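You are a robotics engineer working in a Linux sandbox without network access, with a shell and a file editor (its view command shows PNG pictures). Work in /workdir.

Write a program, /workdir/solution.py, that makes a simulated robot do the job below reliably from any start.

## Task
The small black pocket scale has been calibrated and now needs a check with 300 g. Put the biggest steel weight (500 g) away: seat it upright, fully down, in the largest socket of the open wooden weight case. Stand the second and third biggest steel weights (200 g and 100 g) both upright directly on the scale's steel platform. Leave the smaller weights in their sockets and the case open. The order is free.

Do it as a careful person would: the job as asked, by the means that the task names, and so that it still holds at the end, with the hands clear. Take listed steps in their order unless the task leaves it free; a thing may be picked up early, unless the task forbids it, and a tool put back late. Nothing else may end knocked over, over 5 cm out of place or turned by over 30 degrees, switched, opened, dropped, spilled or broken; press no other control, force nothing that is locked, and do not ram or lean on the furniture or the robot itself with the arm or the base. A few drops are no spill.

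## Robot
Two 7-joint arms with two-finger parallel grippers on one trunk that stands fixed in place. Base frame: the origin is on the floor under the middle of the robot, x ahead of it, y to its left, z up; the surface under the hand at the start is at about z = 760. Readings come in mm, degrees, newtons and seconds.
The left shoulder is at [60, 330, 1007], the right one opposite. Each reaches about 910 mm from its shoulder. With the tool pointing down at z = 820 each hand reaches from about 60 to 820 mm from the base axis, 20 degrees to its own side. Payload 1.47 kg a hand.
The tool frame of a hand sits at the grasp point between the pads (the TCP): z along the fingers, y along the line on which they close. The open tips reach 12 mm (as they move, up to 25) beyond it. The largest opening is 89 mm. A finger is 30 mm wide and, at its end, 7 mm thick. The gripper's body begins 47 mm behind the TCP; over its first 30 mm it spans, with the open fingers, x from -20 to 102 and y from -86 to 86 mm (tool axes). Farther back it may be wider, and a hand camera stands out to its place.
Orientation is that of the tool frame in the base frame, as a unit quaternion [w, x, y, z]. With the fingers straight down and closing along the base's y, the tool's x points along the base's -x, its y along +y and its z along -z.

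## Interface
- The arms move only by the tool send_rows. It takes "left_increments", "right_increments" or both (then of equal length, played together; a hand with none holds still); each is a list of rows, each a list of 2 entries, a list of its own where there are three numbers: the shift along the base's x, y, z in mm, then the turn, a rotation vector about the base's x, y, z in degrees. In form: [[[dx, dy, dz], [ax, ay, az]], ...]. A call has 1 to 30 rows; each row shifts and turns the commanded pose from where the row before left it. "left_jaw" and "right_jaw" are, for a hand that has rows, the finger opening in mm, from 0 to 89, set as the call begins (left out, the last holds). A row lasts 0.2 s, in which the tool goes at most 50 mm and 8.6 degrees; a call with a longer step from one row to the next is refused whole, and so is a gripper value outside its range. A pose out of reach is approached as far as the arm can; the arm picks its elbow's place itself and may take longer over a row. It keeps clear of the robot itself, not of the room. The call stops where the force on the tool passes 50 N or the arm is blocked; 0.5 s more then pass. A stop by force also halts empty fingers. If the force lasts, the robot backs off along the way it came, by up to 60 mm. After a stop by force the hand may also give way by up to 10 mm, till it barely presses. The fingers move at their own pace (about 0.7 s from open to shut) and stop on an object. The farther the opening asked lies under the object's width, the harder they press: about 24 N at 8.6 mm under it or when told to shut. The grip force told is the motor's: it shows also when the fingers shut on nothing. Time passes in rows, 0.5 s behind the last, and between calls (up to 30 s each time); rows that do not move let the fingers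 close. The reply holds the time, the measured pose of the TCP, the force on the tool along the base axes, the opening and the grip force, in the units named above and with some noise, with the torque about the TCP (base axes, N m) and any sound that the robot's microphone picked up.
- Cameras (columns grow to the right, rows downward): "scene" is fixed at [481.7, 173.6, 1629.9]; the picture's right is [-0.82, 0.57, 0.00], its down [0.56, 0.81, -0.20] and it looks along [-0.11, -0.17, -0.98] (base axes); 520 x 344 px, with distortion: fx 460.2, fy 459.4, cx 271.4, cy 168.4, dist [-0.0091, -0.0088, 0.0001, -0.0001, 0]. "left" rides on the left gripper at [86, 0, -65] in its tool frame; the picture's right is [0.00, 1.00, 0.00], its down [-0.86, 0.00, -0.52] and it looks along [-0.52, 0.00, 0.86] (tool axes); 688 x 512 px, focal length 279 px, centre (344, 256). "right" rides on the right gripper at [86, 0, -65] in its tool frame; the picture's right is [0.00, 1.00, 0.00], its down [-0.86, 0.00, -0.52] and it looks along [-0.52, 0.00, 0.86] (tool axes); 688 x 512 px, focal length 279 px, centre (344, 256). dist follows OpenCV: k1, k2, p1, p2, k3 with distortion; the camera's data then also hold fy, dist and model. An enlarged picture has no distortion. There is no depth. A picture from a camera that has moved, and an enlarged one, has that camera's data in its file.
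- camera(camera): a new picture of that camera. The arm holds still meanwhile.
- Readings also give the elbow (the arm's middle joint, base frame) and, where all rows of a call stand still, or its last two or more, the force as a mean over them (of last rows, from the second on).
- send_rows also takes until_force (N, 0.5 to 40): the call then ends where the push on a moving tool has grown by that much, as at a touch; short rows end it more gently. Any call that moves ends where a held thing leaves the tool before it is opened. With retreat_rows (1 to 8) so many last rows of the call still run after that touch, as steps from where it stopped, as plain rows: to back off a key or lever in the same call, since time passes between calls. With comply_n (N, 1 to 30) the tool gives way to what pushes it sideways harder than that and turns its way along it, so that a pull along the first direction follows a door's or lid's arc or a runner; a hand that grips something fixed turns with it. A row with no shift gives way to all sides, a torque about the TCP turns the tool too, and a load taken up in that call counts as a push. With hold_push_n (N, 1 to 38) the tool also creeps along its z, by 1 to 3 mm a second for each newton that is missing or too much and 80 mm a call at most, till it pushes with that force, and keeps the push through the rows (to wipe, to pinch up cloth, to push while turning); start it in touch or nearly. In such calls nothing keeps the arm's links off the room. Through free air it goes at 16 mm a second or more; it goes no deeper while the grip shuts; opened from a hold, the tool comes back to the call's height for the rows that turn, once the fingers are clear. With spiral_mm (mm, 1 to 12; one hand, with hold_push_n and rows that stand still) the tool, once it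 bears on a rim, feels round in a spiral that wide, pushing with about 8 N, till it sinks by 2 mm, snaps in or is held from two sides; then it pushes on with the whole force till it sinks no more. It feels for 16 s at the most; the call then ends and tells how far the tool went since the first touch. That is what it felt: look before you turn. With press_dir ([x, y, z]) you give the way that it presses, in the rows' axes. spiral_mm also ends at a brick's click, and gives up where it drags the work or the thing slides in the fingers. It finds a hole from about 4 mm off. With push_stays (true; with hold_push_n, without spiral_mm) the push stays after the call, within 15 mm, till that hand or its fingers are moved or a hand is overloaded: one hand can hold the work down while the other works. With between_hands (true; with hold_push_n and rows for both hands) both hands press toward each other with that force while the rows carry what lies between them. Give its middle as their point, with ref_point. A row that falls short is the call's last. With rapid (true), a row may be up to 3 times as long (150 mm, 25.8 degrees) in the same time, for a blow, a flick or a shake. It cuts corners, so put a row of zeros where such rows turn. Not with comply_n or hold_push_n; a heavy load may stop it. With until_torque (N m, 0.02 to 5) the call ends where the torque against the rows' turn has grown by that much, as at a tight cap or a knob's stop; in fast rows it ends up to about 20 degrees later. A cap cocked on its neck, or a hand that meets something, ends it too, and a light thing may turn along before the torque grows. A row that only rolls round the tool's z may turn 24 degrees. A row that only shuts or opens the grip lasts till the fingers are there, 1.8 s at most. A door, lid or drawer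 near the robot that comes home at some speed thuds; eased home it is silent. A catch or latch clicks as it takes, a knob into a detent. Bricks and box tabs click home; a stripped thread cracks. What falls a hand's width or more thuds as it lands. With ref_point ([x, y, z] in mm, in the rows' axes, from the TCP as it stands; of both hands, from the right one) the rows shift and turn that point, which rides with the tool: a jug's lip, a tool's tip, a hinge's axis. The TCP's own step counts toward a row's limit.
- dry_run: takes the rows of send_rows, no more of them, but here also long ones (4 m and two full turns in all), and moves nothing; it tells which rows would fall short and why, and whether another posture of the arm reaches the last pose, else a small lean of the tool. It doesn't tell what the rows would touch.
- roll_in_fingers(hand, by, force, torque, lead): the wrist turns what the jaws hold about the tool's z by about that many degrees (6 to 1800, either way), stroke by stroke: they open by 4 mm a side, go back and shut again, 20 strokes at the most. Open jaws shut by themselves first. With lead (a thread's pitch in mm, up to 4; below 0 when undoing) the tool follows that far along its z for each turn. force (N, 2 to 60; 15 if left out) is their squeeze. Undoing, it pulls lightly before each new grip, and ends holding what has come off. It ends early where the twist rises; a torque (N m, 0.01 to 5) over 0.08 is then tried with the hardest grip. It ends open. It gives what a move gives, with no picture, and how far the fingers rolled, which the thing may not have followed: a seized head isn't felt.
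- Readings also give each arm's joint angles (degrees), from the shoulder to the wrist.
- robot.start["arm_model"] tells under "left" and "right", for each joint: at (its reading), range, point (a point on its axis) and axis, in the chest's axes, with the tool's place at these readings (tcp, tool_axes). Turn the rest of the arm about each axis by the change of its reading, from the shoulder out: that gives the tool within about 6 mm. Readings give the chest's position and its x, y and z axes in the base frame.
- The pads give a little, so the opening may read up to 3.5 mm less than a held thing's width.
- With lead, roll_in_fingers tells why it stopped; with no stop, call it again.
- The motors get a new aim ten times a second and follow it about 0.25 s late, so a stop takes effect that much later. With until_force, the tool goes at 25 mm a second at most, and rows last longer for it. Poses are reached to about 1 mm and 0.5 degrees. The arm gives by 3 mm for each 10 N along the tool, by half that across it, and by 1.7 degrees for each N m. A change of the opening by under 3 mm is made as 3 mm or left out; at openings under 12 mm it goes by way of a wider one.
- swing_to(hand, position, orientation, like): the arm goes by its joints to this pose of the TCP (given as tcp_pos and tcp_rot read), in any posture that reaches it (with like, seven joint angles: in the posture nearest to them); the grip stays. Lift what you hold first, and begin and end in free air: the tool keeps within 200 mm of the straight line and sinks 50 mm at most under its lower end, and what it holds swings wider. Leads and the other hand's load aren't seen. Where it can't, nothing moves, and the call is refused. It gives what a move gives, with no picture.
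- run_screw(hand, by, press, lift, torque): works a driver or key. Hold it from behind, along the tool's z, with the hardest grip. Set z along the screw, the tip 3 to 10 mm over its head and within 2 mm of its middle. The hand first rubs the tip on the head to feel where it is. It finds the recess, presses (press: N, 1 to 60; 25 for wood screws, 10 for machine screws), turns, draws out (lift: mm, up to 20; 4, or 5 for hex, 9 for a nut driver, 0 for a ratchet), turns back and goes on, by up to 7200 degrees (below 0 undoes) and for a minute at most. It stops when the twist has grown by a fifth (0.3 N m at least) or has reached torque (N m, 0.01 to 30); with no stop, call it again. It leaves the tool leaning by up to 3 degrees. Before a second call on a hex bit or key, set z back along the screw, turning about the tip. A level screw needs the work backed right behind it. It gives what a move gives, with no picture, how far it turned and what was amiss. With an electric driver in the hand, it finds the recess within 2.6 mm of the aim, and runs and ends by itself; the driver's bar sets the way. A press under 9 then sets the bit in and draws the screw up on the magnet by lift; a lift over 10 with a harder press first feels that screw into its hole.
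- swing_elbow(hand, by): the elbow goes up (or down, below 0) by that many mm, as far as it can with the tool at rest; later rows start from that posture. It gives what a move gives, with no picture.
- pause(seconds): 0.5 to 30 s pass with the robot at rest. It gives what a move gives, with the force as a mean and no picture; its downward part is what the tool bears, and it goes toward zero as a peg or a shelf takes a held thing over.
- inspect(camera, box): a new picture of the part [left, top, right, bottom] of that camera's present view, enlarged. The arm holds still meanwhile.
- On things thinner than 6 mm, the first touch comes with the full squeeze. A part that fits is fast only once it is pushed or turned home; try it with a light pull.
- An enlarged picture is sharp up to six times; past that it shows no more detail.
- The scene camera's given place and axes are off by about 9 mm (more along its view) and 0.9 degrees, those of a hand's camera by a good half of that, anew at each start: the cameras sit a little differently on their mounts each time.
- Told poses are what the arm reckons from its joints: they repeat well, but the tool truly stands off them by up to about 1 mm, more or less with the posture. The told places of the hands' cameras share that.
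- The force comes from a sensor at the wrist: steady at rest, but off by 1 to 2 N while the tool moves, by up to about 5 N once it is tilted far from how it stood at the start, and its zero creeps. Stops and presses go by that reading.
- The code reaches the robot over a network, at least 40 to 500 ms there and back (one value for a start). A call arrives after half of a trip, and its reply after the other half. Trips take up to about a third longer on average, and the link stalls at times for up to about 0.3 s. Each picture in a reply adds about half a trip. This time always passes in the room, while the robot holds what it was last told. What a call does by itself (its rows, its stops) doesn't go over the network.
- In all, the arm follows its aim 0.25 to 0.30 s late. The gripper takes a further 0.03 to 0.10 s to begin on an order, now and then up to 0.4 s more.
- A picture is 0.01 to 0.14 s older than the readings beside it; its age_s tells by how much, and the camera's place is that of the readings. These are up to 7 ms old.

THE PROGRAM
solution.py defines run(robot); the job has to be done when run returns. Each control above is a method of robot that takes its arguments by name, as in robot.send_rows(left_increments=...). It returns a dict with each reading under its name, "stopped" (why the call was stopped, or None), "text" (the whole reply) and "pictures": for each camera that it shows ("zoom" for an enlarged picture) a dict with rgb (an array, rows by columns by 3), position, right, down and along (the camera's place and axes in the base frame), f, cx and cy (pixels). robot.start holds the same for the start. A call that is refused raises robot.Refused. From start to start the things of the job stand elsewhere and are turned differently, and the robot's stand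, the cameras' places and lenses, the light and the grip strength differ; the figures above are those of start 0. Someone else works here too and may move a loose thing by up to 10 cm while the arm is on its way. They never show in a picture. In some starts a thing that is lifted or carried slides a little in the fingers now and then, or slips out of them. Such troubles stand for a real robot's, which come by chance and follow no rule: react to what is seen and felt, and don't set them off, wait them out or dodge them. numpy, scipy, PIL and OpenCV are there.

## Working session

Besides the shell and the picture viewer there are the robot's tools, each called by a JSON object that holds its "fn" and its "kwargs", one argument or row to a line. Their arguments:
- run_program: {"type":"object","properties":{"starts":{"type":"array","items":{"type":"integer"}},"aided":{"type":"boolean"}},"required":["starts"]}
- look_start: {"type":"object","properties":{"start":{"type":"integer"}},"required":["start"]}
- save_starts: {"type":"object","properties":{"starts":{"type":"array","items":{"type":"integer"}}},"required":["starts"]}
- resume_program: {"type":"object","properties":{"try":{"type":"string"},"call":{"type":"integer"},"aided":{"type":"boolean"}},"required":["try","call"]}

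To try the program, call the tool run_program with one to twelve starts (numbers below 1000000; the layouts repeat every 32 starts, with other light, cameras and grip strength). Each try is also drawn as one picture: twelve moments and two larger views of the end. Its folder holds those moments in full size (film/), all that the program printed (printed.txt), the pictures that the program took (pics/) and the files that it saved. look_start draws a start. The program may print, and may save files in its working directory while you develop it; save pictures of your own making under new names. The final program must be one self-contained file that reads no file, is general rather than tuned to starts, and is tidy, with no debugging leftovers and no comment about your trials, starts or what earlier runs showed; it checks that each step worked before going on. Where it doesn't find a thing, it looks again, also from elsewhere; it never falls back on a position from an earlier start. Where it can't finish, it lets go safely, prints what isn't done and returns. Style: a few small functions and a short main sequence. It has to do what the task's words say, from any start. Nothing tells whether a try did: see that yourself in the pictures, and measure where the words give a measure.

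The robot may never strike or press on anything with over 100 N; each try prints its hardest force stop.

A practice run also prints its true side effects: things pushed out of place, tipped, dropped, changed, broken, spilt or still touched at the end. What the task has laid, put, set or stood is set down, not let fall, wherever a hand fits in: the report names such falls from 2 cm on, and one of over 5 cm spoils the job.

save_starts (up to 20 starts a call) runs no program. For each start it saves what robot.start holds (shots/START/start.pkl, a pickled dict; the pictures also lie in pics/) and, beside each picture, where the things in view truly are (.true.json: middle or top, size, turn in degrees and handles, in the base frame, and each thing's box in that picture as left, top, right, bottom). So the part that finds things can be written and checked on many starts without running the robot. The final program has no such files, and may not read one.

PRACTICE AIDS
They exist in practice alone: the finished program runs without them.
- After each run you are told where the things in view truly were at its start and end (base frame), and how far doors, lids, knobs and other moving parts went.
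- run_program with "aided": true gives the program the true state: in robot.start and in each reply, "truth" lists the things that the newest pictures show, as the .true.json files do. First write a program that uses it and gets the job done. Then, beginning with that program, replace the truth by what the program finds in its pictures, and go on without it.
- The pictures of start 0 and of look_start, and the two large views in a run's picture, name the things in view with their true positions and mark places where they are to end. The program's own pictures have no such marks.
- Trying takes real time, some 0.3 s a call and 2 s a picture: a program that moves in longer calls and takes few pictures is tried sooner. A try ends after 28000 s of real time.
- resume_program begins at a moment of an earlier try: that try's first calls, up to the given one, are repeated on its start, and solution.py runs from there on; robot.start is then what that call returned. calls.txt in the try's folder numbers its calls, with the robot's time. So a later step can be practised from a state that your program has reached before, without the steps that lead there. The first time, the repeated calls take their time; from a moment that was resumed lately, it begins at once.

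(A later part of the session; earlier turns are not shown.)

```bash
cd /workdir && cat solution.py
```

```text
"""Seats the 500 g weight in its socket and stands the 200 g and 100 g weights on the scale.

Things are found by fitting their outlines to the edges in a hand camera's pictures. Lengths are
in mm, angles in degrees. The pose of the scale or the case is (x, y, z, yaw), that of a weight
(x, y, z of its middle, lean toward x, lean toward y).
"""
import itertools
from collections import namedtuple
from contextlib import suppress

import cv2
import numpy as np
from numpy.linalg import norm
from scipy.ndimage import map_coordinates, maximum_filter1d
from scipy.optimize import least_squares
from scipy.spatial.transform import Rotation as Rot

UP = np.array([0.0, 0.0, 1.0])
HIGH = 175  # height over the table at which the hand looks and travels
GAP = 10  # height over the things beneath at which a weight is carried
HALF = 0.87  # half a weight's height, in widths
NUDGES = (0, 0.5, -0.5, 1, -1)  # by how much the aim is shifted at each attempt with one grip
POSTURE = [60, -25, -22, 115, -10, 88, -140]  # joint angles with the elbow up and the wrist unwound

# A place for a weight's foot, in the frame of a thing, and how deep it lies under the thing's top.
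Place = namedtuple("Place", "thing foot sunk")
# In its socket, a weight is gripped pinch over its foot, with the jaws at opening.
Weight = namedtuple("Weight", "name width pinch opening home goal")
# The TCP's offset from a weight's middle, the opening to come with, and the size between the pads.
Grasp = namedtuple("Grasp", "rotation offset opening size")
WEIGHTS = (
    Weight("500 g", 38, 36, 42.5, Place("scale", (14, 0, 21), 0), Place("case", (2.5, 99.2, 6), 19)),
    Weight("200 g", 28, 40, 28, Place("case", (2.5, 52.2, 5.5), 19.5), Place("scale", (32, 0, 21), 0)),
    Weight("100 g", 22, 27.3, 25.6, Place("case", (2.5, 12.5, 8), 17), Place("scale", (-5, 0, 21), 0)))


class Trouble(Exception):
    """A step did not work."""


class FellShort(Trouble):
    """The arm did not reach a pose."""


# ---------------------------------------------------------------- shapes

def unit(v):
    return v / (norm(v, axis=-1, keepdims=True) + 1e-9)


def grid(*axes):
    return np.stack(np.meshgrid(*axes, indexing="ij"), -1).reshape(-1, len(axes))


def turned(yaw):
    return Rot.from_euler("z", yaw, degrees=True)


def attitude(yaw, pitch):
    """The fingers down, closing level, and the hand leaning by pitch toward its camera's side."""
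    return Rot.from_euler("yz", [180 - pitch, yaw], degrees=True)


def line(start, end, count):
    """Points along a straight edge, each with its tangent."""
    return np.c_[np.linspace(start, end, count), np.tile(np.subtract(end, start), (count, 1))]


def arc(centre, radius, first, last, count):
    """Points along a level arc, each with its tangent."""
    a = np.radians(np.linspace(first, last, count))
    return np.c_[centre + radius * np.c_[np.cos(a), np.sin(a), 0 * a], -np.sin(a), np.cos(a), 0 * a]


SCALE_EDGES = np.vstack(
    [line((-52, y, 19), (50, y, 19), 9) for y in (-30.75, 30.75)]
    + [line((-52, y, 16), (52, y, 16), 6) for y in (-38.2, 38.2)]
    + [line((x, -24, z), (x, 24, z), count) for x, z, count in
       ((-63.25, 2, 4), (-55.25, 18.7, 8), (-26.75, 18.7, 8), (54.5, 18.7, 4), (62.75, 17, 4))]
    + [line((x, -7, 19), (x, 22, 19), count) for x, count in ((-50.75, 5), (-33.75, 12))]
    + [line((-48, y, 19), (-36, y, 19), count) for y, count in ((-10.75, 6), (25.75, 3))])
SCALE_BOXES = [((-64, -39), (64, 39), 21)]  # two corners and the height
CASE_EDGES = np.vstack(
    [line((x, -122, z), (x, 122, z), 10) for x, z in ((-34, 0.5), (-34, 24.5), (33.25, 25), (36.5, 90))]
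    + [line((-28, y, 25), (28, y, 25), 6) for y in (-126.7, 127.7)]
    + [line((37, y, 35), (37, y, 85), 5) for y in (-126.7, 127.7)]
    + [arc((2.7, y, 25), r, 90, 270, round(r * 0.7)) for y, r in
       ((99.2, 19.2), (52.2, 14.6), (12.5, 11.7), (-21.6, 9.6), (-51.4, 7.3), (-78.4, 7.3), (-104, 5.7))])
LID = ((35, -128), (92, 128), 96)
CASE_BOXES = [LID, ((-34, -128), (92, 128), 25),
              ((-47, -5), (-30, 36), 26), ((-7, -110), (12, -12), 44)]  # the hook, the small weights
RIM_EDGES = arc((0, 0, 0), 19.55, 70, 290, 23)
FINGER_EDGES = np.vstack([
    line((16.35, 2.8, -2.34), (16.35, 6, -2.34), 5), line((16.35, 6.89, -5), (16.35, 6.89, -14), 5),
    line((-10, 0.07, -1.16), (10, 0.07, -1.16), 5), line((-14.12, 0.07, -18), (-14.12, 0.07, -5), 5)])
# A weight of width 1 as seen from its +x side: what always shows, what shows from above, from below.
WEIGHT_EDGES = (
    np.vstack([line((0.06, y, 0.1), (0.06, y, 1.2), 8) for y in (-0.495, 0.495)]
              + [arc((0, 0, z), r, -80, 80, 11) for r, z in
                 ((0.495, 0), (0.495, 1.265), (0.44, 1.56), (0.44, 1.668), (0.34, 1.735))]),
    np.vstack([arc((0, 0, z), r, 95, 265, 11) for r, z in ((0.44, 1.668), (0.34, 1.74))]),
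    arc((0, 0, 0), 0.495, 95, 265, 11))
# What a leaning weight mirrors is drawn out into streaks along its body.
STREAKS = np.vstack([line((x, y, 0.15), (x, y, 1.15), 4) for x, y in arc((0, 0, 0), 0.495, -50, 50, 7)[:, :2]])
WEIGHT_POINTS = np.vstack([arc((0, 0, z - HALF), r, 0, 330, 12)[:, :3] for r, z in
                           ((0.5, 0), (0.5, 0.3), (0.5, 0.6), (0.5, 0.95), (0.5, 1.265), (0.44, 1.7))])


def finger_reach(opening):
    """How far the finger tips stand beyond the TCP."""
    return np.sqrt(55 ** 2 - (opening / 2 - 9) ** 2) - 29.9


def hand_points(opening):
    """Points that fill the fingers, their links, the gripper's body, its camera and the wrist."""
    tip, y = finger_reach(opening), opening / 2
    boxes = [((-15, y, tip - 7.5), (15, y + 7, tip)), ((-15, y, tip - 38), (15, y + 13, tip - 7.5)),
             ((-15, y, -47), (15, y + 35, tip - 38)), ((-20, 0, -77), (20, 86, -47)),
             ((20, 0, -104), (112, 28, -48)), ((-45, 0, -250), (45, 45, -90))]
    half = np.vstack([grid(*np.linspace(low, high, 7).T) for low, high in boxes])
    return np.vstack([half, half * [1, -1, 1]])


def axis_of(poses):
    """A weight's direction from foot to knob."""
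    lean = np.radians(poses[..., 3:5])
    angle = norm(lean, axis=-1, keepdims=True)
    return np.concatenate([unit(lean) * np.sin(angle), np.cos(angle)], -1)


def weight_pose(foot, axis, width):
    lean = unit(axis[..., :2]) * np.degrees(np.arccos(np.clip(axis[..., 2:], -1, 1)))
    return np.concatenate([foot + HALF * width * axis, lean], -1)


def foot_of(pose, width):
    return pose[..., :3] - HALF * width * axis_of(pose)


def weight_frames(poses, sight):
    """Frames with z along a weight's axis and x toward a line of sight."""
    axis = axis_of(poses)
    across = unit(np.cross(axis, sight))
    return np.stack([np.cross(across, axis), across, axis], -2)


def weight_points(poses, width):
    """Points all over a weight's surface."""
    return poses[..., None, :3] + width * WEIGHT_POINTS @ weight_frames(poses, [0.001, 0, 1])


# An outline gives, for many poses and one view: points, their tangents and how far each is to be seen.

def thing_outline(edges):
    def outline(poses, view):
        frames = turned(poses[:, 3:4]).as_matrix().transpose(0, 2, 1)
        return poses[:, None, :3] + edges[:, :3] @ frames, edges[:, 3:] @ frames, 1.0
    return outline


def weight_outline(width, sunk=0, parts=WEIGHT_EDGES):
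    edges = np.vstack(parts)
    points = np.maximum(edges[:, :3] * width, [-width, -width, sunk]) - HALF * width * UP

    def outline(poses, view):
        sight = unit(view.origin - poses[:, :3])
        frames = weight_frames(poses, sight)
        facing = 4 * (frames[:, 2] * sight).sum(1)
        seen = np.clip(np.c_[np.ones(len(poses)), facing - 0.8, -facing - 0.8], 0, 1)
        return (poses[:, None, :3] + points @ frames, edges[:, 3:] @ frames,
                np.repeat(seen[:, :len(parts)], [len(part) for part in parts], 1))
    return outline


def finger_outline(camera_shifts, view):
    position, rotation, opening = view.tool
    points, tangents = FINGER_EDGES[:, :3] + [0, opening / 2, finger_reach(opening)], FINGER_EDGES[:, 3:]
    points, tangents = (rotation.apply(np.vstack([v, v * [1, -1, 1]])) for v in (points, tangents))
    return position + points - (camera_shifts @ view.axes)[:, None], tangents, 1.0


# ---------------------------------------------------------------- seeing

def edge_field(rgb):
    """Edge direction (as a doubled angle) and strength, evened out for light and contrast."""
    image = cv2.GaussianBlur(rgb.astype("f4"), (0, 0), 0.7)
    gx, gy = cv2.Scharr(image, -1, 1, 0) / 32, cv2.Scharr(image, -1, 0, 1) / 32
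    xx, yy, xy = (gx * gx).mean(2), (gy * gy).mean(2), (gx * gy).mean(2)
    strength = np.sqrt(xx + yy) + 1e-6
    usual = cv2.GaussianBlur(strength + 0.035 * (image.mean(2) + 25), (0, 0), 2.5)
    return np.dstack([xx - yy, 2 * xy]) / (strength * usual)[..., None]


class View:
    """A hand camera's picture: projects points and tells how well they lie on edges."""

    def __init__(self, picture, tool):
        self.rgb, self.f, self.tool = picture["rgb"], picture["f"], tool
        self.centre = np.array([picture["cx"], picture["cy"]]) - 0.5
        self.told = np.array(picture["position"]), Rot.from_matrix([picture[k] for k in ("right", "down", "along")])
        self.fields = {0: edge_field(self.rgb)}
        self.mount(np.zeros(6))

    def mount(self, error):
        """Applies the camera's mounting error: a shift and a turn in its own axes."""
        self.axes = (Rot.from_rotvec(-error[3:], degrees=True) * self.told[1]).as_matrix()
        self.origin = self.told[0] + error[:3] @ self.axes
        return self

    def pixels(self, points):
        c = (points - self.origin) @ self.axes.T
        return c[..., :2] / np.maximum(c[..., 2:], 1) * self.f + self.centre

    def on_plane(self, pixels, z):
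        rays = np.c_[(pixels - self.centre) / self.f, np.ones(len(pixels))] @ self.axes
        return self.origin + rays * (z - self.origin[2]) / rays[:, 2:]

    def support(self, points, tangents, slack):
        """Edge strength at points along their tangents, blurred by slack mm."""
        axes = self.axes.astype("f4").T
        c, t = (points.astype("f4") - self.origin.astype("f4")) @ axes, tangents.astype("f4") @ axes
        depth = np.maximum(c[..., 2], 1)
        x, y = c[..., 0] / depth, c[..., 1] / depth
        tx, ty = t[..., 0] - x * t[..., 2], t[..., 1] - y * t[..., 2]
        blur = round(min(slack * self.f / np.median(depth[:, 0]), 8))
        if blur not in self.fields:
            wide = cv2.GaussianBlur(self.fields[0], (0, 0), 3 * blur)
            self.fields[blur] = cv2.GaussianBlur(self.fields[0], (0, 0), blur) - 0.7 * wide
        cx, cy, f = np.float32([*self.centre, self.f])
        e = cv2.remap(self.fields[blur], x * f + cx, y * f + cy, cv2.INTER_LINEAR)
        return (e[..., 0] * (ty * ty - tx * tx) - e[..., 1] * 2 * tx * ty) / (tx * tx + ty * ty + 1e-9)


def rate(outline, views, poses, slack):
    """Mean edge support of each pose's outline over the views."""
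    def part(some, view):
        points, tangents, seen = outline(some, view)
        support = view.support(points, tangents, slack)
        return np.average(support, 1, np.broadcast_to(seen, support.shape))
    return np.concatenate([np.mean([part(poses[i:i + 2000], view) for view in views], 0)
                           for i in range(0, len(poses), 2000)])


def distinct(poses, scores, apart, count):
    """The best poses, no two of them within apart of each other."""
    poses, kept = poses[np.argsort(-scores)[:5000]], []
    while len(poses) and len(kept) < count:
        kept.append(poses[0])
        poses = poses[(np.abs(poses - poses[0]) > apart).any(1)]
    return np.array(kept)


def fit(outline, views, poses, steps, keep=8, doubt=lambda poses: 0):
    """Climbs from the best of these poses, in ever smaller steps, to the best fit: (pose, score).
    What makes a pose unlikely is taken off its score as doubt."""
    poses, steps = np.atleast_2d(poses).astype(float), np.array(steps, float)
    moves = grid(*[(0, -1, 1) if step else (0,) for step in steps])
    scores = rate(outline, views, poses, 0.6 * steps[:3].max()) - doubt(poses)
    while steps[:3].max() > 0.04:
        poses = distinct(poses, scores, 1.5 * steps, keep if steps[:3].max() > 0.5 else 2)
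        steps *= 0.7
        trials = np.vstack(poses[:, None] + moves * steps)
        scores = rate(outline, views, trials, 0.6 * steps[:3].max()) - doubt(trials)
        best = scores.reshape(len(poses), -1).argmax(1) + len(moves) * np.arange(len(poses))
        poses, scores = trials[best], scores[best]
    return poses[scores.argmax()], scores.max()


def change_between(before, now, z):
    """For two views from nearly one place: a function that tells how much has changed at points, from 0 to 1."""
    a, b = (np.log(cv2.GaussianBlur(view.rgb.astype("f4"), (0, 0), 1) + 25) for view in (before, now))
    pixels = grid(*map(range, b.shape[:2]))[:, ::-1]
    a = cv2.remap(a, before.pixels(now.on_plane(pixels, z)).reshape(len(b), -1, 2).astype("f4"), None, cv2.INTER_LINEAR)
    gain = np.median(b - a)
    a, b = (np.minimum(image, np.log(280) + min(gain, 0), dtype="f4") for image in (a + gain, b))
    excess = np.maximum(b - cv2.dilate(a, None), cv2.erode(a, None) - b).max(2)
    changed = cv2.GaussianBlur(np.clip(5 * excess - 0.2, 0, 1), (0, 0), 2)
    return lambda points: map_coordinates(changed, now.pixels(points).T[::-1], order=1).T


def grain_matches(a, b, z):
    """Pixel pairs of two views that show the same bit of the table's grain."""
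    x0, y0, _ = (a.origin + b.origin) / 2
    places = grid(x0 + np.arange(380.0), y0 + np.arange(-260.0, 260), [z]).reshape(380, 520, 3)
    flat, pairs = [], []
    for view in a, b:
        grey = np.log(view.rgb[:280].sum(2, dtype="f4") + 30)
        grey = cv2.remap(grey, view.pixels(places).astype("f4"), None, cv2.INTER_LINEAR)
        flat.append(cv2.GaussianBlur(grey, (0, 0), 1) - cv2.GaussianBlur(grey, (0, 0), 3))
    for i, j in grid(range(30, 350, 16), range(30, 490, 16)):
        patch = flat[0][i - 16:i + 17, j - 16:j + 17]
        likeness = cv2.matchTemplate(flat[1][i - 28:i + 29, j - 28:j + 29], patch, cv2.TM_CCOEFF_NORMED)
        _, best, _, (column, row) = cv2.minMaxLoc(likeness)
        if best > 0.6 and 0 < row < 24 and 0 < column < 24 and 0.001 < patch.std() < 0.05:
            before, after = (likeness[[row + d, row], [column, column + d]] for d in (-1, 1))
            bend = 2 * best - before - after
            if bend.min() > 0.01:
                shift = np.array([row, column]) - 12 + (after - before) / (2 * bend)
                pairs.append([a.pixels(places[i, j]), b.pixels(places[i, j] + [*shift, 0])])
    return np.array(pairs).reshape(-1, 2, 2)


def calibrate(views, table):
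    """The camera's mounting error and the table's height, from views at one attitude: the grain
    gives the turn and the height over the table, the hand's own fingers give the shift."""
    matches = [(a, b, grain_matches(a, b, table)) for a, b in itertools.combinations(views, 2)]
< truncated lines 307-637 >
...at(spot, offset=offset) for offset in ((-10, 150, 0), (-90, 0, 0), (-10, -150, 0))]
    for thing in bench.things.values():
        thing.find(views, thing.pose, (21, 21), 0.15)

    def doubt(poses):
        moved = norm(foot_of(poses, width) - bench.foot(weight.home), axis=1) > 4
        unchanged = np.maximum(0, 1 - 3 * change(weight_points(poses, width)).mean(1))
        leaning = np.clip(norm(poses[:, 3:], axis=1) / 15 - 1, 0, 1)
        dull = np.maximum(0, 1 - 3 * rate(weight_outline(width, parts=[STREAKS]), views, poses, 0))
        failed = sum(norm(poses[:, :3] - point, axis=1) < width / 2 for point in bench.suspect)
        return 0.2 * (unrest(bench, weight, poses) + unchanged * moved + dull * leaning) + 0.04 * failed

    poses = resting_poses(bench, weight, spot, span)
    poses = poses[np.argsort(-rate(outline, views, poses, 0.6 * step))[:10000]]
    return fit(outline, views, poses, (step, step, step, 10, 10), 30, doubt)


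def search(bench, weight):
    """Finds a weight that is not where it should be: where the table has changed, or else near its last place."""
    last = bench.where[weight] = bench.pose(weight)
    change = change_between(bench.before, bench.overview(), bench.table)
    x, y, _ = bench.middle
    spots = grid(np.arange(x - 300, x + 200, 5), np.arange(y - 450, y + 450, 5), [bench.table + 20], [0], [0])
    amounts = change(weight_points(spots, 0.7 * weight.width)).mean(1)
    spots = np.vstack([bench.foot(weight.home), spots[amounts > 0.2, :3]])
    spots = distinct(spots, np.r_[1, amounts[amounts > 0.2]], 40, 4)
    for some, span in (spots, 50), ([last[:3]], 120):
        pose, score = max((examine(bench, weight, spot, span, change) for spot in some), key=lambda f: f[1])
        if score > 0.33:
            bench.where[weight] = settled(bench, weight, pose)
            return bench.pose(weight)
    raise Trouble("it is not to be seen")


def locate(bench, weight):
    """The pose of a weight, seen afresh."""
    where = bench.where[weight]
    pose = sight(bench, weight, bench.look_at_place(where)) if isinstance(where, Place) else None
    return search(bench, weight) if pose is None else pose


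def at_goal(bench, weight, pose):
    off = norm(foot_of(pose, weight.width) - bench.foot(weight.goal))
    return norm(pose[3:]) < 8 and off < (3 if weight.goal.sunk else 5)


def grasp_offset(weight, pose, rotation, height):
    """Where the TCP goes, from a weight's middle, to have the pads on its axis at a height over its
    foot, with the tips no lower than the weight itself."""
    axis, along = axis_of(pose), rotation.apply(UP)
    offset = (height - HALF * weight.width) * axis - 15 * along
    lowest_tip = offset[2] + 25 * along[2] - 15 * norm(along[:2])
    underside = -weight.width * (HALF * abs(axis[2]) + norm(axis[:2]) / 2)
    return offset + max(0, underside + 3 - lowest_tip) * UP


def grasps(bench, weight, pose):
    """The ways to grip a free weight, the better first: those that can be turned upright into the
    working attitude, open wide, sit on its middle and turn the hand little."""
    width, lean, heading = weight.width, norm(pose[3:]), np.degrees(np.arctan2(pose[4], pose[3]))
    usual, ways, ranked = attitude(bench.yaw(weight.goal), bench.pitch), [], []
    sides = [(heading, -lean), (heading + 180, lean)] if lean > 8 else [
        (bench.yaw(weight.goal) + turn, 0) for turn in range(-150, 181, 30)]
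    for (yaw, tilt), pitch in itertools.product(sides, (bench.pitch, 0, 30, -20, -40, -60)):
        slant, cost = np.radians(pitch - tilt), 0 if 0 <= pitch - tilt <= 36 else 2
        ways.append((attitude(yaw, pitch), 0.95 * width + 10 * np.cos(slant), width, cost))
        if abs(slant) < 0.9:  # by the knob
            height = 1.3 * width + 10 * np.cos(slant) + 15 * abs(np.sin(slant))
            ways.append((attitude(yaw, pitch), height, 0.88 * width, cost + 2.5))
    if lean > 80:
        ways += [(attitude(heading + turn, 0), HALF * width, 2 * HALF * width, 3) for turn in (90, -90)]
    for (rotation, height, size, cost), spare, shift in itertools.product(ways, (14, 8, 4), (0, 7, -7)):
        offset = grasp_offset(weight, pose, rotation, height) + rotation.apply([shift, 0, 0])
        cost += (rotation * usual.inv()).magnitude() / 4 + abs(shift) / 10 - spare / 10
        ranked.append((cost, Grasp(rotation, offset, size + spare, size)))
    return [grasp for _, grasp in sorted(ranked, key=lambda pair: pair[0])]


def choose_grasp(bench, weight, pose):
    """The best way to grip a weight that the arm reaches and that leaves the hand room."""
    where = bench.where[weight]
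    if isinstance(where, Place) and where.sunk:
        rotation, height = attitude(bench.yaw(where), bench.pitch), weight.pinch + 10 / np.cos(np.radians(bench.pitch))
        return Grasp(rotation, grasp_offset(weight, pose, rotation, height), weight.opening, weight.width)
    for room, grasp in itertools.product((2.5, 0.5), grasps(bench, weight, pose)):
        position = pose[:3] + grasp.offset
        if (bench.headroom(position + grasp.rotation.apply(hand_points(grasp.opening)), weight, room).min() > 1
                and bench.hand.can_reach(position, grasp.rotation, bench.table + HIGH)):
            return grasp
    raise Trouble("the fingers find no room around it")


def pick(bench, weight, pose):
    """Grips a weight, after a last look from close by."""
    hand, above, grasp = bench.hand, (weight.width + 5) * UP, choose_grasp(bench, weight, pose)
    bench.go_over(pose[:3] + grasp.offset, grasp.rotation)
    hand.set_jaw(grasp.opening)
    hand.creep(pose[:3] + grasp.offset + above)
    pose = sight(bench, weight, hand.look())
    if pose is None:
        bench.where[weight] = bench.pose(weight)
        raise Trouble("it was not there at the last look")
    position = pose[:3] + grasp.offset
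    hand.creep(position + above)
    if hand.move(position, feel=4, step=3) and hand.position[2] > position[2] + 5:
        raise Trouble("the fingers did not get around it")
    hand.set_jaw(0)
    if not 0.8 * grasp.size < hand.opening < grasp.size + 3:
        hand.set_jaw(max(grasp.opening, hand.opening + 4))
        raise Trouble("the fingers did not close on it")
    hand.take_load(pose, weight.width)
    bench.where[weight] = pose


def check_load(hand, weight, view):
    """Measures how the weight sits in the fingers now. It may well have slid down; a shift to the
    front or a tilt about the pads has to show clearly."""
    width, pose = weight.width, hand.load_pose(weight.width)
    across, pads = hand.rotation.apply([0, 1, 0]), hand.position + hand.rotation.apply(15 * UP)
    ways, outline = np.array([across, UP, np.cross(across, UP)]), weight_outline(width)

    def changed(changes):
        tilts = Rot.from_rotvec(changes[:, 3:] * across, degrees=True)
        feet = pads + tilts.apply(foot_of(pose, width) - pads) + changes[:, :3] @ ways
        return weight_pose(feet, tilts.apply(axis_of(pose)), width)

    changes = grid([0], np.arange(-30, 5, 2), np.arange(-4, 5, 2), np.arange(-30, 31, 5))
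    change, score = fit(lambda changes, view: outline(changed(changes), view), [view], changes, (1.5, 1.5, 1.5, 3),
                        doubt=lambda c: np.abs(c) @ [0, 0.005, 0.015, 0.003] + 0.12 * c[:, 2:].any(1))
    if score > 0.35:
        hand.take_load(changed(change[None])[0], width)


def load_headroom(bench, weight, position, rotation):
    """How high the hand and its load, at a pose, are over all that lies under them or close by."""
    hand = bench.hand
    points = np.vstack([hand_points(hand.opening), weight_points(weight_pose(*hand.load, weight.width), weight.width)])
    return bench.headroom(position + rotation.apply(points), weight, 5).min()


def lift(bench, weight, gap):
    """Raises the load clear of what it stands in or has met, and out of the lid; looks how it is held."""
    hand, case = bench.hand, bench.things["case"]
    points = weight_points(hand.load_pose(weight.width), weight.width)
    rise = max(0, gap - bench.headroom(points, weight, 5, lid=False).min())
    depth, along, _ = case.local(points).T
    inside = np.clip(depth[np.abs(along) < LID[1][1] - 5].max(initial=0) + 6 - LID[0][0], 0, 25)
    hand.creep(hand.aim[0] + turned(case.pose[3]).apply([-inside, 0, rise]), feel=14)
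    check_load(hand, weight, hand.look())


def carry(bench, weight, point, rotation, gap):
    """Takes the load over a point, a gap above all on its way, so that it cannot fall far: straight on
    or along the front of the case, whichever keeps it lower."""
    hand, case, first, ways = bench.hand, bench.things["case"], bench.hand.aim[1], []
    foot = foot_of(hand.load_pose(weight.width), weight.width)
    front = [(case.at((-40 - weight.width / 2, v, 0)), first) for v in (case.local(foot)[1], 125)]
    for detour in [], front:
        stops = [(foot, first), *detour, (point, rotation)]
        way = hand.way([(hand.position_for(np.r_[p[:2], bench.table], r), r) for p, r in stops], 5)
        heights = maximum_filter1d([gap - load_headroom(bench, weight, *pose) for pose in way], 3)
        ways.append((heights.sum(), [(p + height * UP, r) for (p, r), height in zip(way, heights)]))
    *via, end = min(ways, key=lambda way: way[0])[1]
    hand.creep(*end, via)


def sight_goal(bench, weight, view):
    """Where the weight's foot is to go, as this view shows it."""
    thing, sunk = bench.things[weight.goal.thing], weight.goal.sunk
    if not thing.find([view], thing.pose):
        bench.look_at_place(weight.goal)
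        raise Trouble(f"the {thing.name} was not where it had been")
    goal = bench.foot(weight.goal)
    if sunk:
        rim, _ = fit(thing_outline(RIM_EDGES), [view], np.r_[goal + sunk * UP, thing.pose[3]], (1, 1, 0, 0))
        goal[:2] = rim[:2]
    return goal


def lower(hand, foot, sunk=0):
    """Lowers the load till it stands, most gently where it may meet an edge."""
    down = hand.position_for(foot, hand.aim[1])
    for height, step, feel in (sunk + 5, 10, 3), (sunk + 3, 2, 3), (sunk - 4, 1, 3), (-8, 2, 7):
        if hand.move(down + height * UP, feel=feel, step=step):
            if hand.position[2] > down[2] + 6:
                raise Trouble("it did not go all the way down")
            return
    raise Trouble("there was nothing under it")


def let_go(bench, weight):
    hand = bench.hand
    bench.where[weight], hand.load = hand.load_pose(weight.width), None
    hand.set_jaw(hand.opening + 4.5)


def put(bench, weight, gap, nudge):
    """Carries the held weight to its goal, sets it down there and lets go."""
    hand, place = bench.hand, weight.goal
    rotation = attitude(bench.yaw(place), hand.upright_pitch())
    carry(bench, weight, bench.foot(place), rotation, gap)
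    view = hand.look()
    check_load(hand, weight, view)
    goal, pose = sight_goal(bench, weight, view), hand.load_pose(weight.width)
    foot = foot_of(pose, weight.width)
    if norm(goal[:2] - foot[:2]) > 5 or norm(pose[3:]) > 3:
        raise Trouble("it was not upright over its place")
    goal += turned(bench.yaw(place)).apply([nudge, 0, 0])
    hand.creep(hand.position_for(np.r_[goal[:2], foot[2]], rotation))
    lower(hand, goal, place.sunk)
    let_go(bench, weight)
    bench.where[weight] = place


def put_aside(bench, weight, gap):
    """Sets the held weight down between the case and the scale: upright if the wrist allows,
    else lying with its knob toward the robot, from where it can be righted."""
    hand, pitch, radius = bench.hand, bench.hand.upright_pitch(), weight.width / 2
    middle = (bench.foot(WEIGHTS[0].home) + bench.foot(WEIGHTS[0].goal)) / 2
    spots = grid(middle[0] + np.arange(0, 201, 20), middle[1] + np.arange(-200, 201, 4), [bench.table])
    spot = min(spots[bench.headroom(spots, weight, 45) >= 0], key=lambda spot: norm(spot - middle))
    if -65 < pitch < 40:
        rotation = attitude(0 if pitch > -10 else 180, pitch)
    else:
        axis = axis_of(hand.load_pose(weight.width))
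        level = Rot.align_vectors([unit(axis * [1, 1, 0])], [axis])[0]
        rotation = turned(180 - np.degrees(np.arctan2(axis[1], axis[0]))) * level * hand.rotation
        spot += [radius, 0, radius]
    carry(bench, weight, spot, rotation, gap)
    check_load(hand, weight, hand.look())
    lower(hand, spot)
    let_go(bench, weight)


def recover(bench, weight, trouble):
    """Notes where a weight left the fingers; gives an arm that fell short its usual posture back."""
    hand = bench.hand
    print(f"The {weight.name} weight: {trouble}.")
    if hand.load is not None and hand.opening < 15:
        bench.where[weight], hand.load = hand.load_pose(weight.width), None
    if isinstance(trouble, FellShort):
        with suppress(Trouble):
            bench.overview()


def bring(bench, weight):
    """Works on a weight until it is seen at its goal. After each trouble the load is carried higher
    and aimed a little differently; when that does not help, it is set aside to be gripped afresh."""
    hand, misses = bench.hand, 0
    if bench.where[weight] is weight.home:
        bench.before = bench.overview()
    for _ in range(30):
        try:
            if hand.load is None:
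                pose = locate(bench, weight)
                if at_goal(bench, weight, pose):
                    bench.where[weight] = weight.goal
                    return
                bench.suspect.append(pose[:3])
                pick(bench, weight, pose)
                misses, bench.suspect = 0, []
            gap = GAP + 7 * min(misses, 5)
            lift(bench, weight, gap)
            if misses < len(NUDGES) and -5 < hand.upright_pitch() < 40:
                put(bench, weight, gap, NUDGES[misses])
            else:
                put_aside(bench, weight, gap)
        except Trouble as trouble:
            misses += 1
            recover(bench, weight, trouble)
    raise Trouble(f"the {weight.name} weight could not be brought to its place")


def withdraw(bench, weight):
    """Sets down a weight that is still held, aside or else right there, and takes the hand away."""
    hand = bench.hand
    if hand.load is not None:
        with suppress(Trouble):
            put_aside(bench, weight, 3 * GAP)
    if hand.load is not None:
        with suppress(Trouble):
            hand.move(np.r_[hand.aim[0][:2], bench.table], feel=5, step=3)
        let_go(bench, weight)
    with suppress(Trouble):
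        bench.rise()


def run(robot):
    bench, weight = Bench(robot), None
    try:
        get_ready(bench)
        for weight in WEIGHTS * 2:  # the second round makes sure that all still holds
            bring(bench, weight)
    except (Trouble, robot.Refused) as trouble:
        print(f"Stopped: {trouble}.")
    withdraw(bench, weight)
    left = [f"the {weight.name} weight" for weight in WEIGHTS if bench.where[weight] is not weight.goal]
    print(f"Not in place: {', '.join(left)}." if left else "Done.")
```

```bash
cd /workdir && sed -n 303,640p solution.py
```

```text
def calibrate(views, table):
    """The camera's mounting error and the table's height, from views at one attitude: the grain
    gives the turn and the height over the table, the hand's own fingers give the shift."""
    matches = [(a, b, grain_matches(a, b, table)) for a, b in itertools.combinations(views, 2)]

    def misfit(x):
        for view in views:
            view.mount(np.r_[0, 0, 0, x[:3]])
        gaps = [a.on_plane(m[:, 0], table + x[3]) - b.on_plane(m[:, 1], table + x[3]) for a, b, m in matches]
        return np.r_[np.vstack(gaps)[:, :2].ravel(), x * [0.5, 0.5, 0.5, 0.02]]

    x = np.zeros(4)
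    for spread in 3.0, 0.5:
        x = least_squares(misfit, x, loss="cauchy", f_scale=spread).x
    misfit(x)
    shift, _ = fit(finger_outline, views, grid(*[np.arange(-16, 17, 2)] * 3), (2, 2, 2))
    return np.r_[shift, x[:3]], table + x[3] + (shift @ views[0].axes)[2]


# ---------------------------------------------------------------- the hand

class Hand:
    """One arm with its gripper and camera. Its load is a held weight's foot and axis in the tool frame."""

    def __init__(self, robot, side):
        self.robot, self.side, self.sign = robot, side, 1 if side == "left" else -1
        self.camera_error, self.load = np.zeros(6), None
        self.note(robot.start)
        self.aim = self.position, self.rotation

    def note(self, reply):
        self.position, quaternion, self.opening, self.joints = (
            np.array(reply[f"{self.side}_{key}"]) for key in ("tcp_pos", "tcp_rot", "grip_width", "joint angles"))
        self.rotation = Rot.from_quat(np.roll(quaternion, -1))

    def leg(self, start, end, step, turn):
        """Poses on from one pose to another: a straight line, the shortest tilt, and the roll that the
        last joint allows."""
        a, b = start[1].apply(UP), end[1].apply(UP)
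        tilt = unit(np.cross(a, b)) * np.arccos(np.clip(a @ b, -1, 1))
        roll = ((Rot.from_rotvec(tilt) * start[1]).inv() * end[1]).as_rotvec()[2]
        if abs(self.joints[6] - self.sign * np.degrees(roll)) > 195:
            roll -= 2 * np.pi * np.sign(roll)
        count = int(max(norm(end[0] - start[0]) / step, np.degrees(norm(tilt) + abs(roll)) / turn)) + 1
        return [(start[0] + share * (end[0] - start[0]),
                 Rot.from_rotvec(share * tilt) * start[1] * Rot.from_rotvec(share * roll * UP))
                for share in np.linspace(0, 1, count + 1)[1:]]

    def way(self, stops, step, turn=7):
        return stops[:1] + [pose for pair in zip(stops, stops[1:]) for pose in self.leg(*pair, step, turn)]

    def rows_through(self, stops, step, turn=7):
        way = self.way([self.aim, *stops], step, turn)
        return [[(b[0] - a[0]).tolist(), (b[1] * a[1].inv()).as_rotvec(degrees=True).tolist()]
                for a, b in zip(way, way[1:])]

    def send(self, rows, jaw=None, feel=None):
        """Plays rows; tells whether they were ended by the touch asked for."""
        options = {f"{self.side}_increments": rows, f"{self.side}_jaw": jaw, "until_force": feel}
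        reply, before = self.robot.send_rows(**{k: v for k, v in options.items() if v is not None}), self.opening
        self.note(reply)
        if reply["stopped"]:
            self.aim = self.position, self.rotation
        else:
            for shift, turn in rows:
                self.aim = self.aim[0] + shift, Rot.from_rotvec(turn, degrees=True) * self.aim[1]
        if self.load is not None and abs(self.opening - before) > 1.5:
            raise Trouble("it slipped in the fingers")
        if reply["stopped"] and not feel:
            raise Trouble(reply["stopped"])
        return bool(reply["stopped"])

    def move(self, position, rotation=None, via=(), jaw=None, feel=None, step=35):
        """Goes to a pose. With feel it goes slowly, ends at a push of so many newtons and tells if it did."""
        rotation = self.aim[1] if rotation is None else rotation
        rows = self.rows_through([*via, (position, rotation)], min(step, 10) if feel else step)
        if any(self.send(rows[i:i + 30], jaw, feel) for i in range(0, len(rows), 30)):
            return True
        if norm(self.position - position) > 5 or (self.rotation * rotation.inv()).magnitude() > 0.05:
            self.aim = self.position, self.rotation
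            raise FellShort("the arm fell short")
        self.aim = position + 0.4 * (self.position - position), rotation  # so that small errors do not add up
        return False

    def unwind(self, position, rotation):
        """Goes to a pose high over the table, and there brings the arm into its usual posture."""
        with suppress(FellShort):
            self.move(position, rotation, jaw=70 if self.load is None else None)
        if np.abs(self.joints - POSTURE).max() > 50:
            with suppress(self.robot.Refused):
                self.note(self.robot.swing_to(hand=self.side, position=position.tolist(), like=POSTURE,
                                              orientation=np.roll(rotation.as_quat(), 1).tolist()))
                self.aim = self.position, self.rotation

    def creep(self, position, rotation=None, via=(), feel=6):
        """Goes slowly along a way that should be free."""
        if self.move(position, rotation, via, feel=feel):
            raise Trouble("something was in the way")

    def set_jaw(self, jaw):
        self.send([[[0, 0, 0], [0, 0, 0]]] * 2, float(jaw))

    def can_reach(self, position, rotation, height):
        """Whether the arm can come down to a pose from a height."""
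        rows = self.rows_through([(np.r_[position[:2], height], rotation), (position, rotation)], 100, 25)
        return "short" not in self.robot.dry_run(**{f"{self.side}_increments": rows})["text"]

    def stretch(self, position, rotation):
        """How far the arm has to stretch for a pose."""
        along = rotation.apply(UP)
        wrist = position - 247 * along - [60, 330 * self.sign, 1007]
        return np.hypot(norm(np.cross(wrist, along)) - 76, wrist @ along)

    def look(self):
        picture = self.robot.camera(camera=self.side)["pictures"][self.side]
        return View(picture, (self.position, self.rotation, self.opening)).mount(self.camera_error)

    def take_load(self, pose, width):
        """Notes how a weight sits in the fingers. The pads set it square to the line on which they close."""
        middle, axis = self.rotation.inv().apply([pose[:3] - self.position, axis_of(pose)])
        axis = unit(axis * ([1, 0, 1] if abs(axis[1]) < 0.5 else [0, 1, 0]))
        self.load = np.array([middle - HALF * width * axis, axis])

    def load_pose(self, width):
        foot, axis = self.rotation.apply(self.load)
        return weight_pose(self.position + foot, axis, width)

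    def upright_pitch(self):
        """The pitch at which the load stands upright; 180 if it is held end to end."""
        x, y, z = self.load[1]
        return np.degrees(np.arctan2(-x, -z)) if abs(y) < 0.5 else 180

    def position_for(self, foot, rotation):
        """Where the TCP has to be for the load's foot to be at a point."""
        return foot - rotation.apply(self.load[0])


# ---------------------------------------------------------------- the bench

class Thing:
    """The scale or the case."""

    def __init__(self, name, edges, boxes, least_score):
        self.name, self.outline, self.boxes, self.least_score = name, thing_outline(edges), boxes, least_score
        self.pose = None

    def at(self, point):
        return self.pose[:3] + turned(self.pose[3]).apply(point)

    def local(self, points):
        return (points - self.pose[:3]) @ turned(self.pose[3]).as_matrix()

    def find(self, views, centre, spans=(120, 120), margin=0.0):
        """Searches each view around a point of the table; keeps the best fit if it is good enough."""
        xs, ys = (c + np.arange(-span, span + 1, 7) for c, span in zip(centre, spans))
        poses = grid(xs, ys, centre[2:3], np.arange(-180, 180, 9))
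        pose, _ = max((fit(self.outline, [v], poses, (6, 6, 0, 6), 30) for v in views), key=lambda f: f[1])
        score = max(fit(self.outline, [view], pose, (1, 1, 1, 0.5))[1] for view in views)  # the height may be a bit off
        if score > self.least_score + margin:
            self.pose = pose
        return score > self.least_score + margin


class Bench:
    """What is known of the table and the things on it, and the hand that works there."""

    def __init__(self, robot):
        self.hands = [Hand(robot, side) for side in ("left", "right")]
        self.hand, self.pitch, self.table = self.hands[0], 15, 760.0
        self.things = {"scale": Thing("scale", SCALE_EDGES, SCALE_BOXES, 0.75),
                       "case": Thing("case", CASE_EDGES, CASE_BOXES, 0.45)}
        self.where = {weight: weight.home for weight in WEIGHTS}  # a place, or else a pose
        self.suspect = []  # where weights were taken to be, but could not be picked up
        self.middle = self.before = None  # the middle of the work, and an overview of it in good order

    def foot(self, place):
        return self.things[place.thing].at(place.foot)

    def yaw(self, place):
        """The hand's yaw at a place: in line with its thing, and at the case away from the lid."""
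        yaw = self.things[place.thing].pose[3]
        return yaw if place.thing == "case" else (yaw + 90) % 180 - 90

    def pose(self, weight):
        where = self.where[weight]
        return weight_pose(self.foot(where), UP, weight.width) if isinstance(where, Place) else where

    def headroom(self, points, weight, margin, lid=True):
        """How high points are over all that is known within a margin of them, seen from above.
        The given weight is left out, and its socket is empty. The lid is hollow and may be left out too."""
        tops = [np.full(points.shape[:-1], self.table)]
        for thing in self.things.values():
            local = thing.local(points)[..., :2]
            tops += [self.table + top * ((local + margin > low) & (local - margin < high)).all(-1)
                     for low, high, top in thing.boxes if lid or (low, high, top) != LID]
        for other in set(WEIGHTS) - {weight}:
            pose = self.pose(other)
            over = norm(points[..., :2] - pose[:2], axis=-1) < other.width / 2 + margin
            tops.append(over * (pose[2] + HALF * other.width))
        floor = self.foot(weight.home if weight.home.sunk else weight.goal)
        inside = norm(points[..., :2] - floor[:2], axis=-1) < weight.width / 2 - margin
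        return points[..., 2] - np.where(inside, floor[2], np.max(tops, 0))

    def survey(self, hands, things):
        """Looks over the table from one place after another until all these things are found."""
        for x, y, height, margin in ((380, 230, 340, 0.15), (300, 130, 300, 0.15), (470, 130, 250, 0.1),
                                     (450, 380, 270, 0.1), (400, 200, 280, 0)):
            for hand in hands:
                with suppress(FellShort):
                    hand.move(np.array([x, y * hand.sign, self.table + height]), attitude(0, 15))
            views = [hand.look() for hand in hands]
            things = [t for t in things if not t.find(views, (540, 0, self.table), (270, 480), margin)]
            if not things:
                return
        raise Trouble(f"the {things[0].name} is not to be seen")

    def rise(self):
        hand, high = self.hand, self.table + HIGH
        if hand.position[2] < high - 10:
            hand.creep(hand.aim[0] + 30 * UP, feel=14)
            hand.move(np.r_[hand.aim[0][:2], high])

    def go_over(self, point, rotation):
        self.rise()
        self.hand.move(np.r_[point[:2], self.table + HIGH], rotation, jaw=70 if self.hand.load is None else None)

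    def look_at(self, point, yaw=0, offset=(-34, 0, 0)):
        with suppress(FellShort):
            self.go_over(point + turned(yaw).apply(offset), attitude(yaw, self.pitch))
        return self.hand.look()

    def overview(self):
        """A picture of the whole work, always from the same place and in the usual posture."""
        with suppress(FellShort):
            self.rise()
        self.hand.unwind(self.middle + [-130, 0, 200], attitude(0, self.pitch))
        return self.hand.look()

    def look_at_place(self, place):
        """Looks at a place from above and finds its thing anew, following it if it has been moved."""
        thing = self.things[place.thing]
        for _ in range(4):
            before = self.foot(place)
            view = self.look_at(before, self.yaw(place))
            if not thing.find([view], thing.pose):
                self.survey([self.hand], [thing])
            elif norm(self.foot(place) - before) < 25:
                return view
        raise Trouble(f"the {thing.name} is not to be seen from close by")


# ---------------------------------------------------------------- the steps

def choose_hand(bench):
    """Takes the hand, and the least pitch, that reach all places with ease; parks the other hand."""
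    points = [bench.foot(place) + 100 * UP for weight in WEIGHTS for place in (weight.home, weight.goal)]
    for bench.pitch in 15, 20, 25, 30:
        stretch = [max(hand.stretch(p, attitude(0, bench.pitch)) for p in points) for hand in bench.hands]
        if min(stretch) < 625:
            break
    bench.hand, other = bench.hands if stretch[0] < stretch[1] else bench.hands[::-1]
    other.move(np.array([300, 450 * other.sign, bench.table + 340]), attitude(0, 0))
    bench.middle = np.mean(points, 0)


def get_ready(bench):
    """Finds the scale and the case, calibrates the working hand's camera and measures the table's height."""
    for hand in bench.hands:
        hand.unwind(np.array([380, 230 * hand.sign, bench.table + 340]), attitude(0, 15))
    bench.survey(bench.hands, bench.things.values())
    choose_hand(bench)
    hand, scale, case, views = bench.hand, bench.things["scale"], bench.things["case"], []
    for offset in (-150, 100 * hand.sign, 200), (-100, -40 * hand.sign, 150), (-80, 40 * hand.sign, 80):
        hand.move(bench.middle + offset, attitude(0, bench.pitch), jaw=89)
        views.append(hand.look())
    hand.camera_error, bench.table = calibrate(views, bench.table)
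    scale.pose[2] = case.pose[2] = bench.table
    views = [view.mount(hand.camera_error) for view in views[1:]]
    if not case.find(views, case.pose):
        bench.survey([hand], [case])
    views.append(bench.look_at_place(WEIGHTS[0].home))
    heights = [fit(thing.outline, views, thing.pose, (1.5, 1.5, 1.5, 1))[0][2] for thing in (scale, case)]
    scale.pose[2] = case.pose[2] = bench.table = np.mean([bench.table, *heights])


def sight(bench, weight, view):
    """Fits a weight close to where it should be; None if it isn't there."""
    pose, where = bench.pose(weight), bench.where[weight]
    sunk = where.sunk if isinstance(where, Place) else 0
    around, lean = [0] if sunk else np.arange(-8, 9, 2), 2 if pose[3:].any() else 0
    poses = pose + grid(around, around, [0], [0], [0])
    pose, score = fit(weight_outline(weight.width, sunk), [view], poses, (1.5, 1.5, 0, lean, lean))
    return pose if score > (0.44 if isinstance(where, Place) else 0.3) else None


def resting_poses(bench, weight, spot, span):
    """A weight let down in all leans on all points around a spot."""
    around = np.arange(-span, span + 1, weight.width / 7)
    middles = grid(spot[0] + around, spot[1] + around, [0], [0], [0])
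    poses = [weight_pose(bench.foot(place), UP, weight.width) for place in (weight.home, weight.goal)]
    for lean, count in (0, 1), (15, 6), (30, 8), (50, 12), (70, 15), (90, 18):
        for toward in arc((0, 0, 0), lean, 0, 360, count + 1)[1:, :2]:
            middles[:, 2:] = 0, *toward
            middles[:, 2] -= bench.headroom(weight_points(middles, weight.width), weight, -2, lid=False).min(1)
            poses.append(middles.copy())
    return np.vstack(poses)


def unrest(bench, weight, poses):
    """From 0 to 1, how far poses are from rest: by sinking into things, or by lacking support to a side."""
    points = weight_points(poses, weight.width)
    sinking = (bench.headroom(points, weight, -2, lid=False) < -3).mean(1)
    touching = bench.headroom(points, weight, 2) < 3
    outward = (points - poses[:, None, :3]) @ arc((0, 0, 0), 1, 0, 330, 12)[:, :3].T
    support = np.where(touching[..., None], outward, -np.inf).max(1).min(1)
    return np.minimum(1, 10 * sinking + np.maximum(0, -support - 2) / 8)


def settled(bench, weight, pose):
    """The place that a weight stands in; else its pose, put right if it stands or lies on a level."""
    lean = norm(pose[3:])
    for place in weight.home, weight.goal:
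        if lean < 6 and norm(foot_of(pose, weight.width) - bench.foot(place)) < 4:
            return place
    for level, (usual, height) in itertools.product((0, 21, 25), ((0, HALF), (90, 0.5))):
        z = bench.table + level + height * weight.width
        if abs(lean - usual) < 6 and abs(pose[2] - z) <= 2:
            return np.r_[pose[:2], z, usual * unit(pose[3:])]
    return pose


def examine(bench, weight, spot, span, change):
    """Looks at a spot from three sides for a weight that rests there, best where the table has changed."""
    width, step, outline = weight.width, weight.width / 9, weight_outline(weight.width)
    views = [bench.look_at(spot, offset=offset) for offset in ((-10, 150, 0), (-90, 0, 0), (-10, -150, 0))]
    for thing in bench.things.values():
        thing.find(views, thing.pose, (21, 21), 0.15)
```

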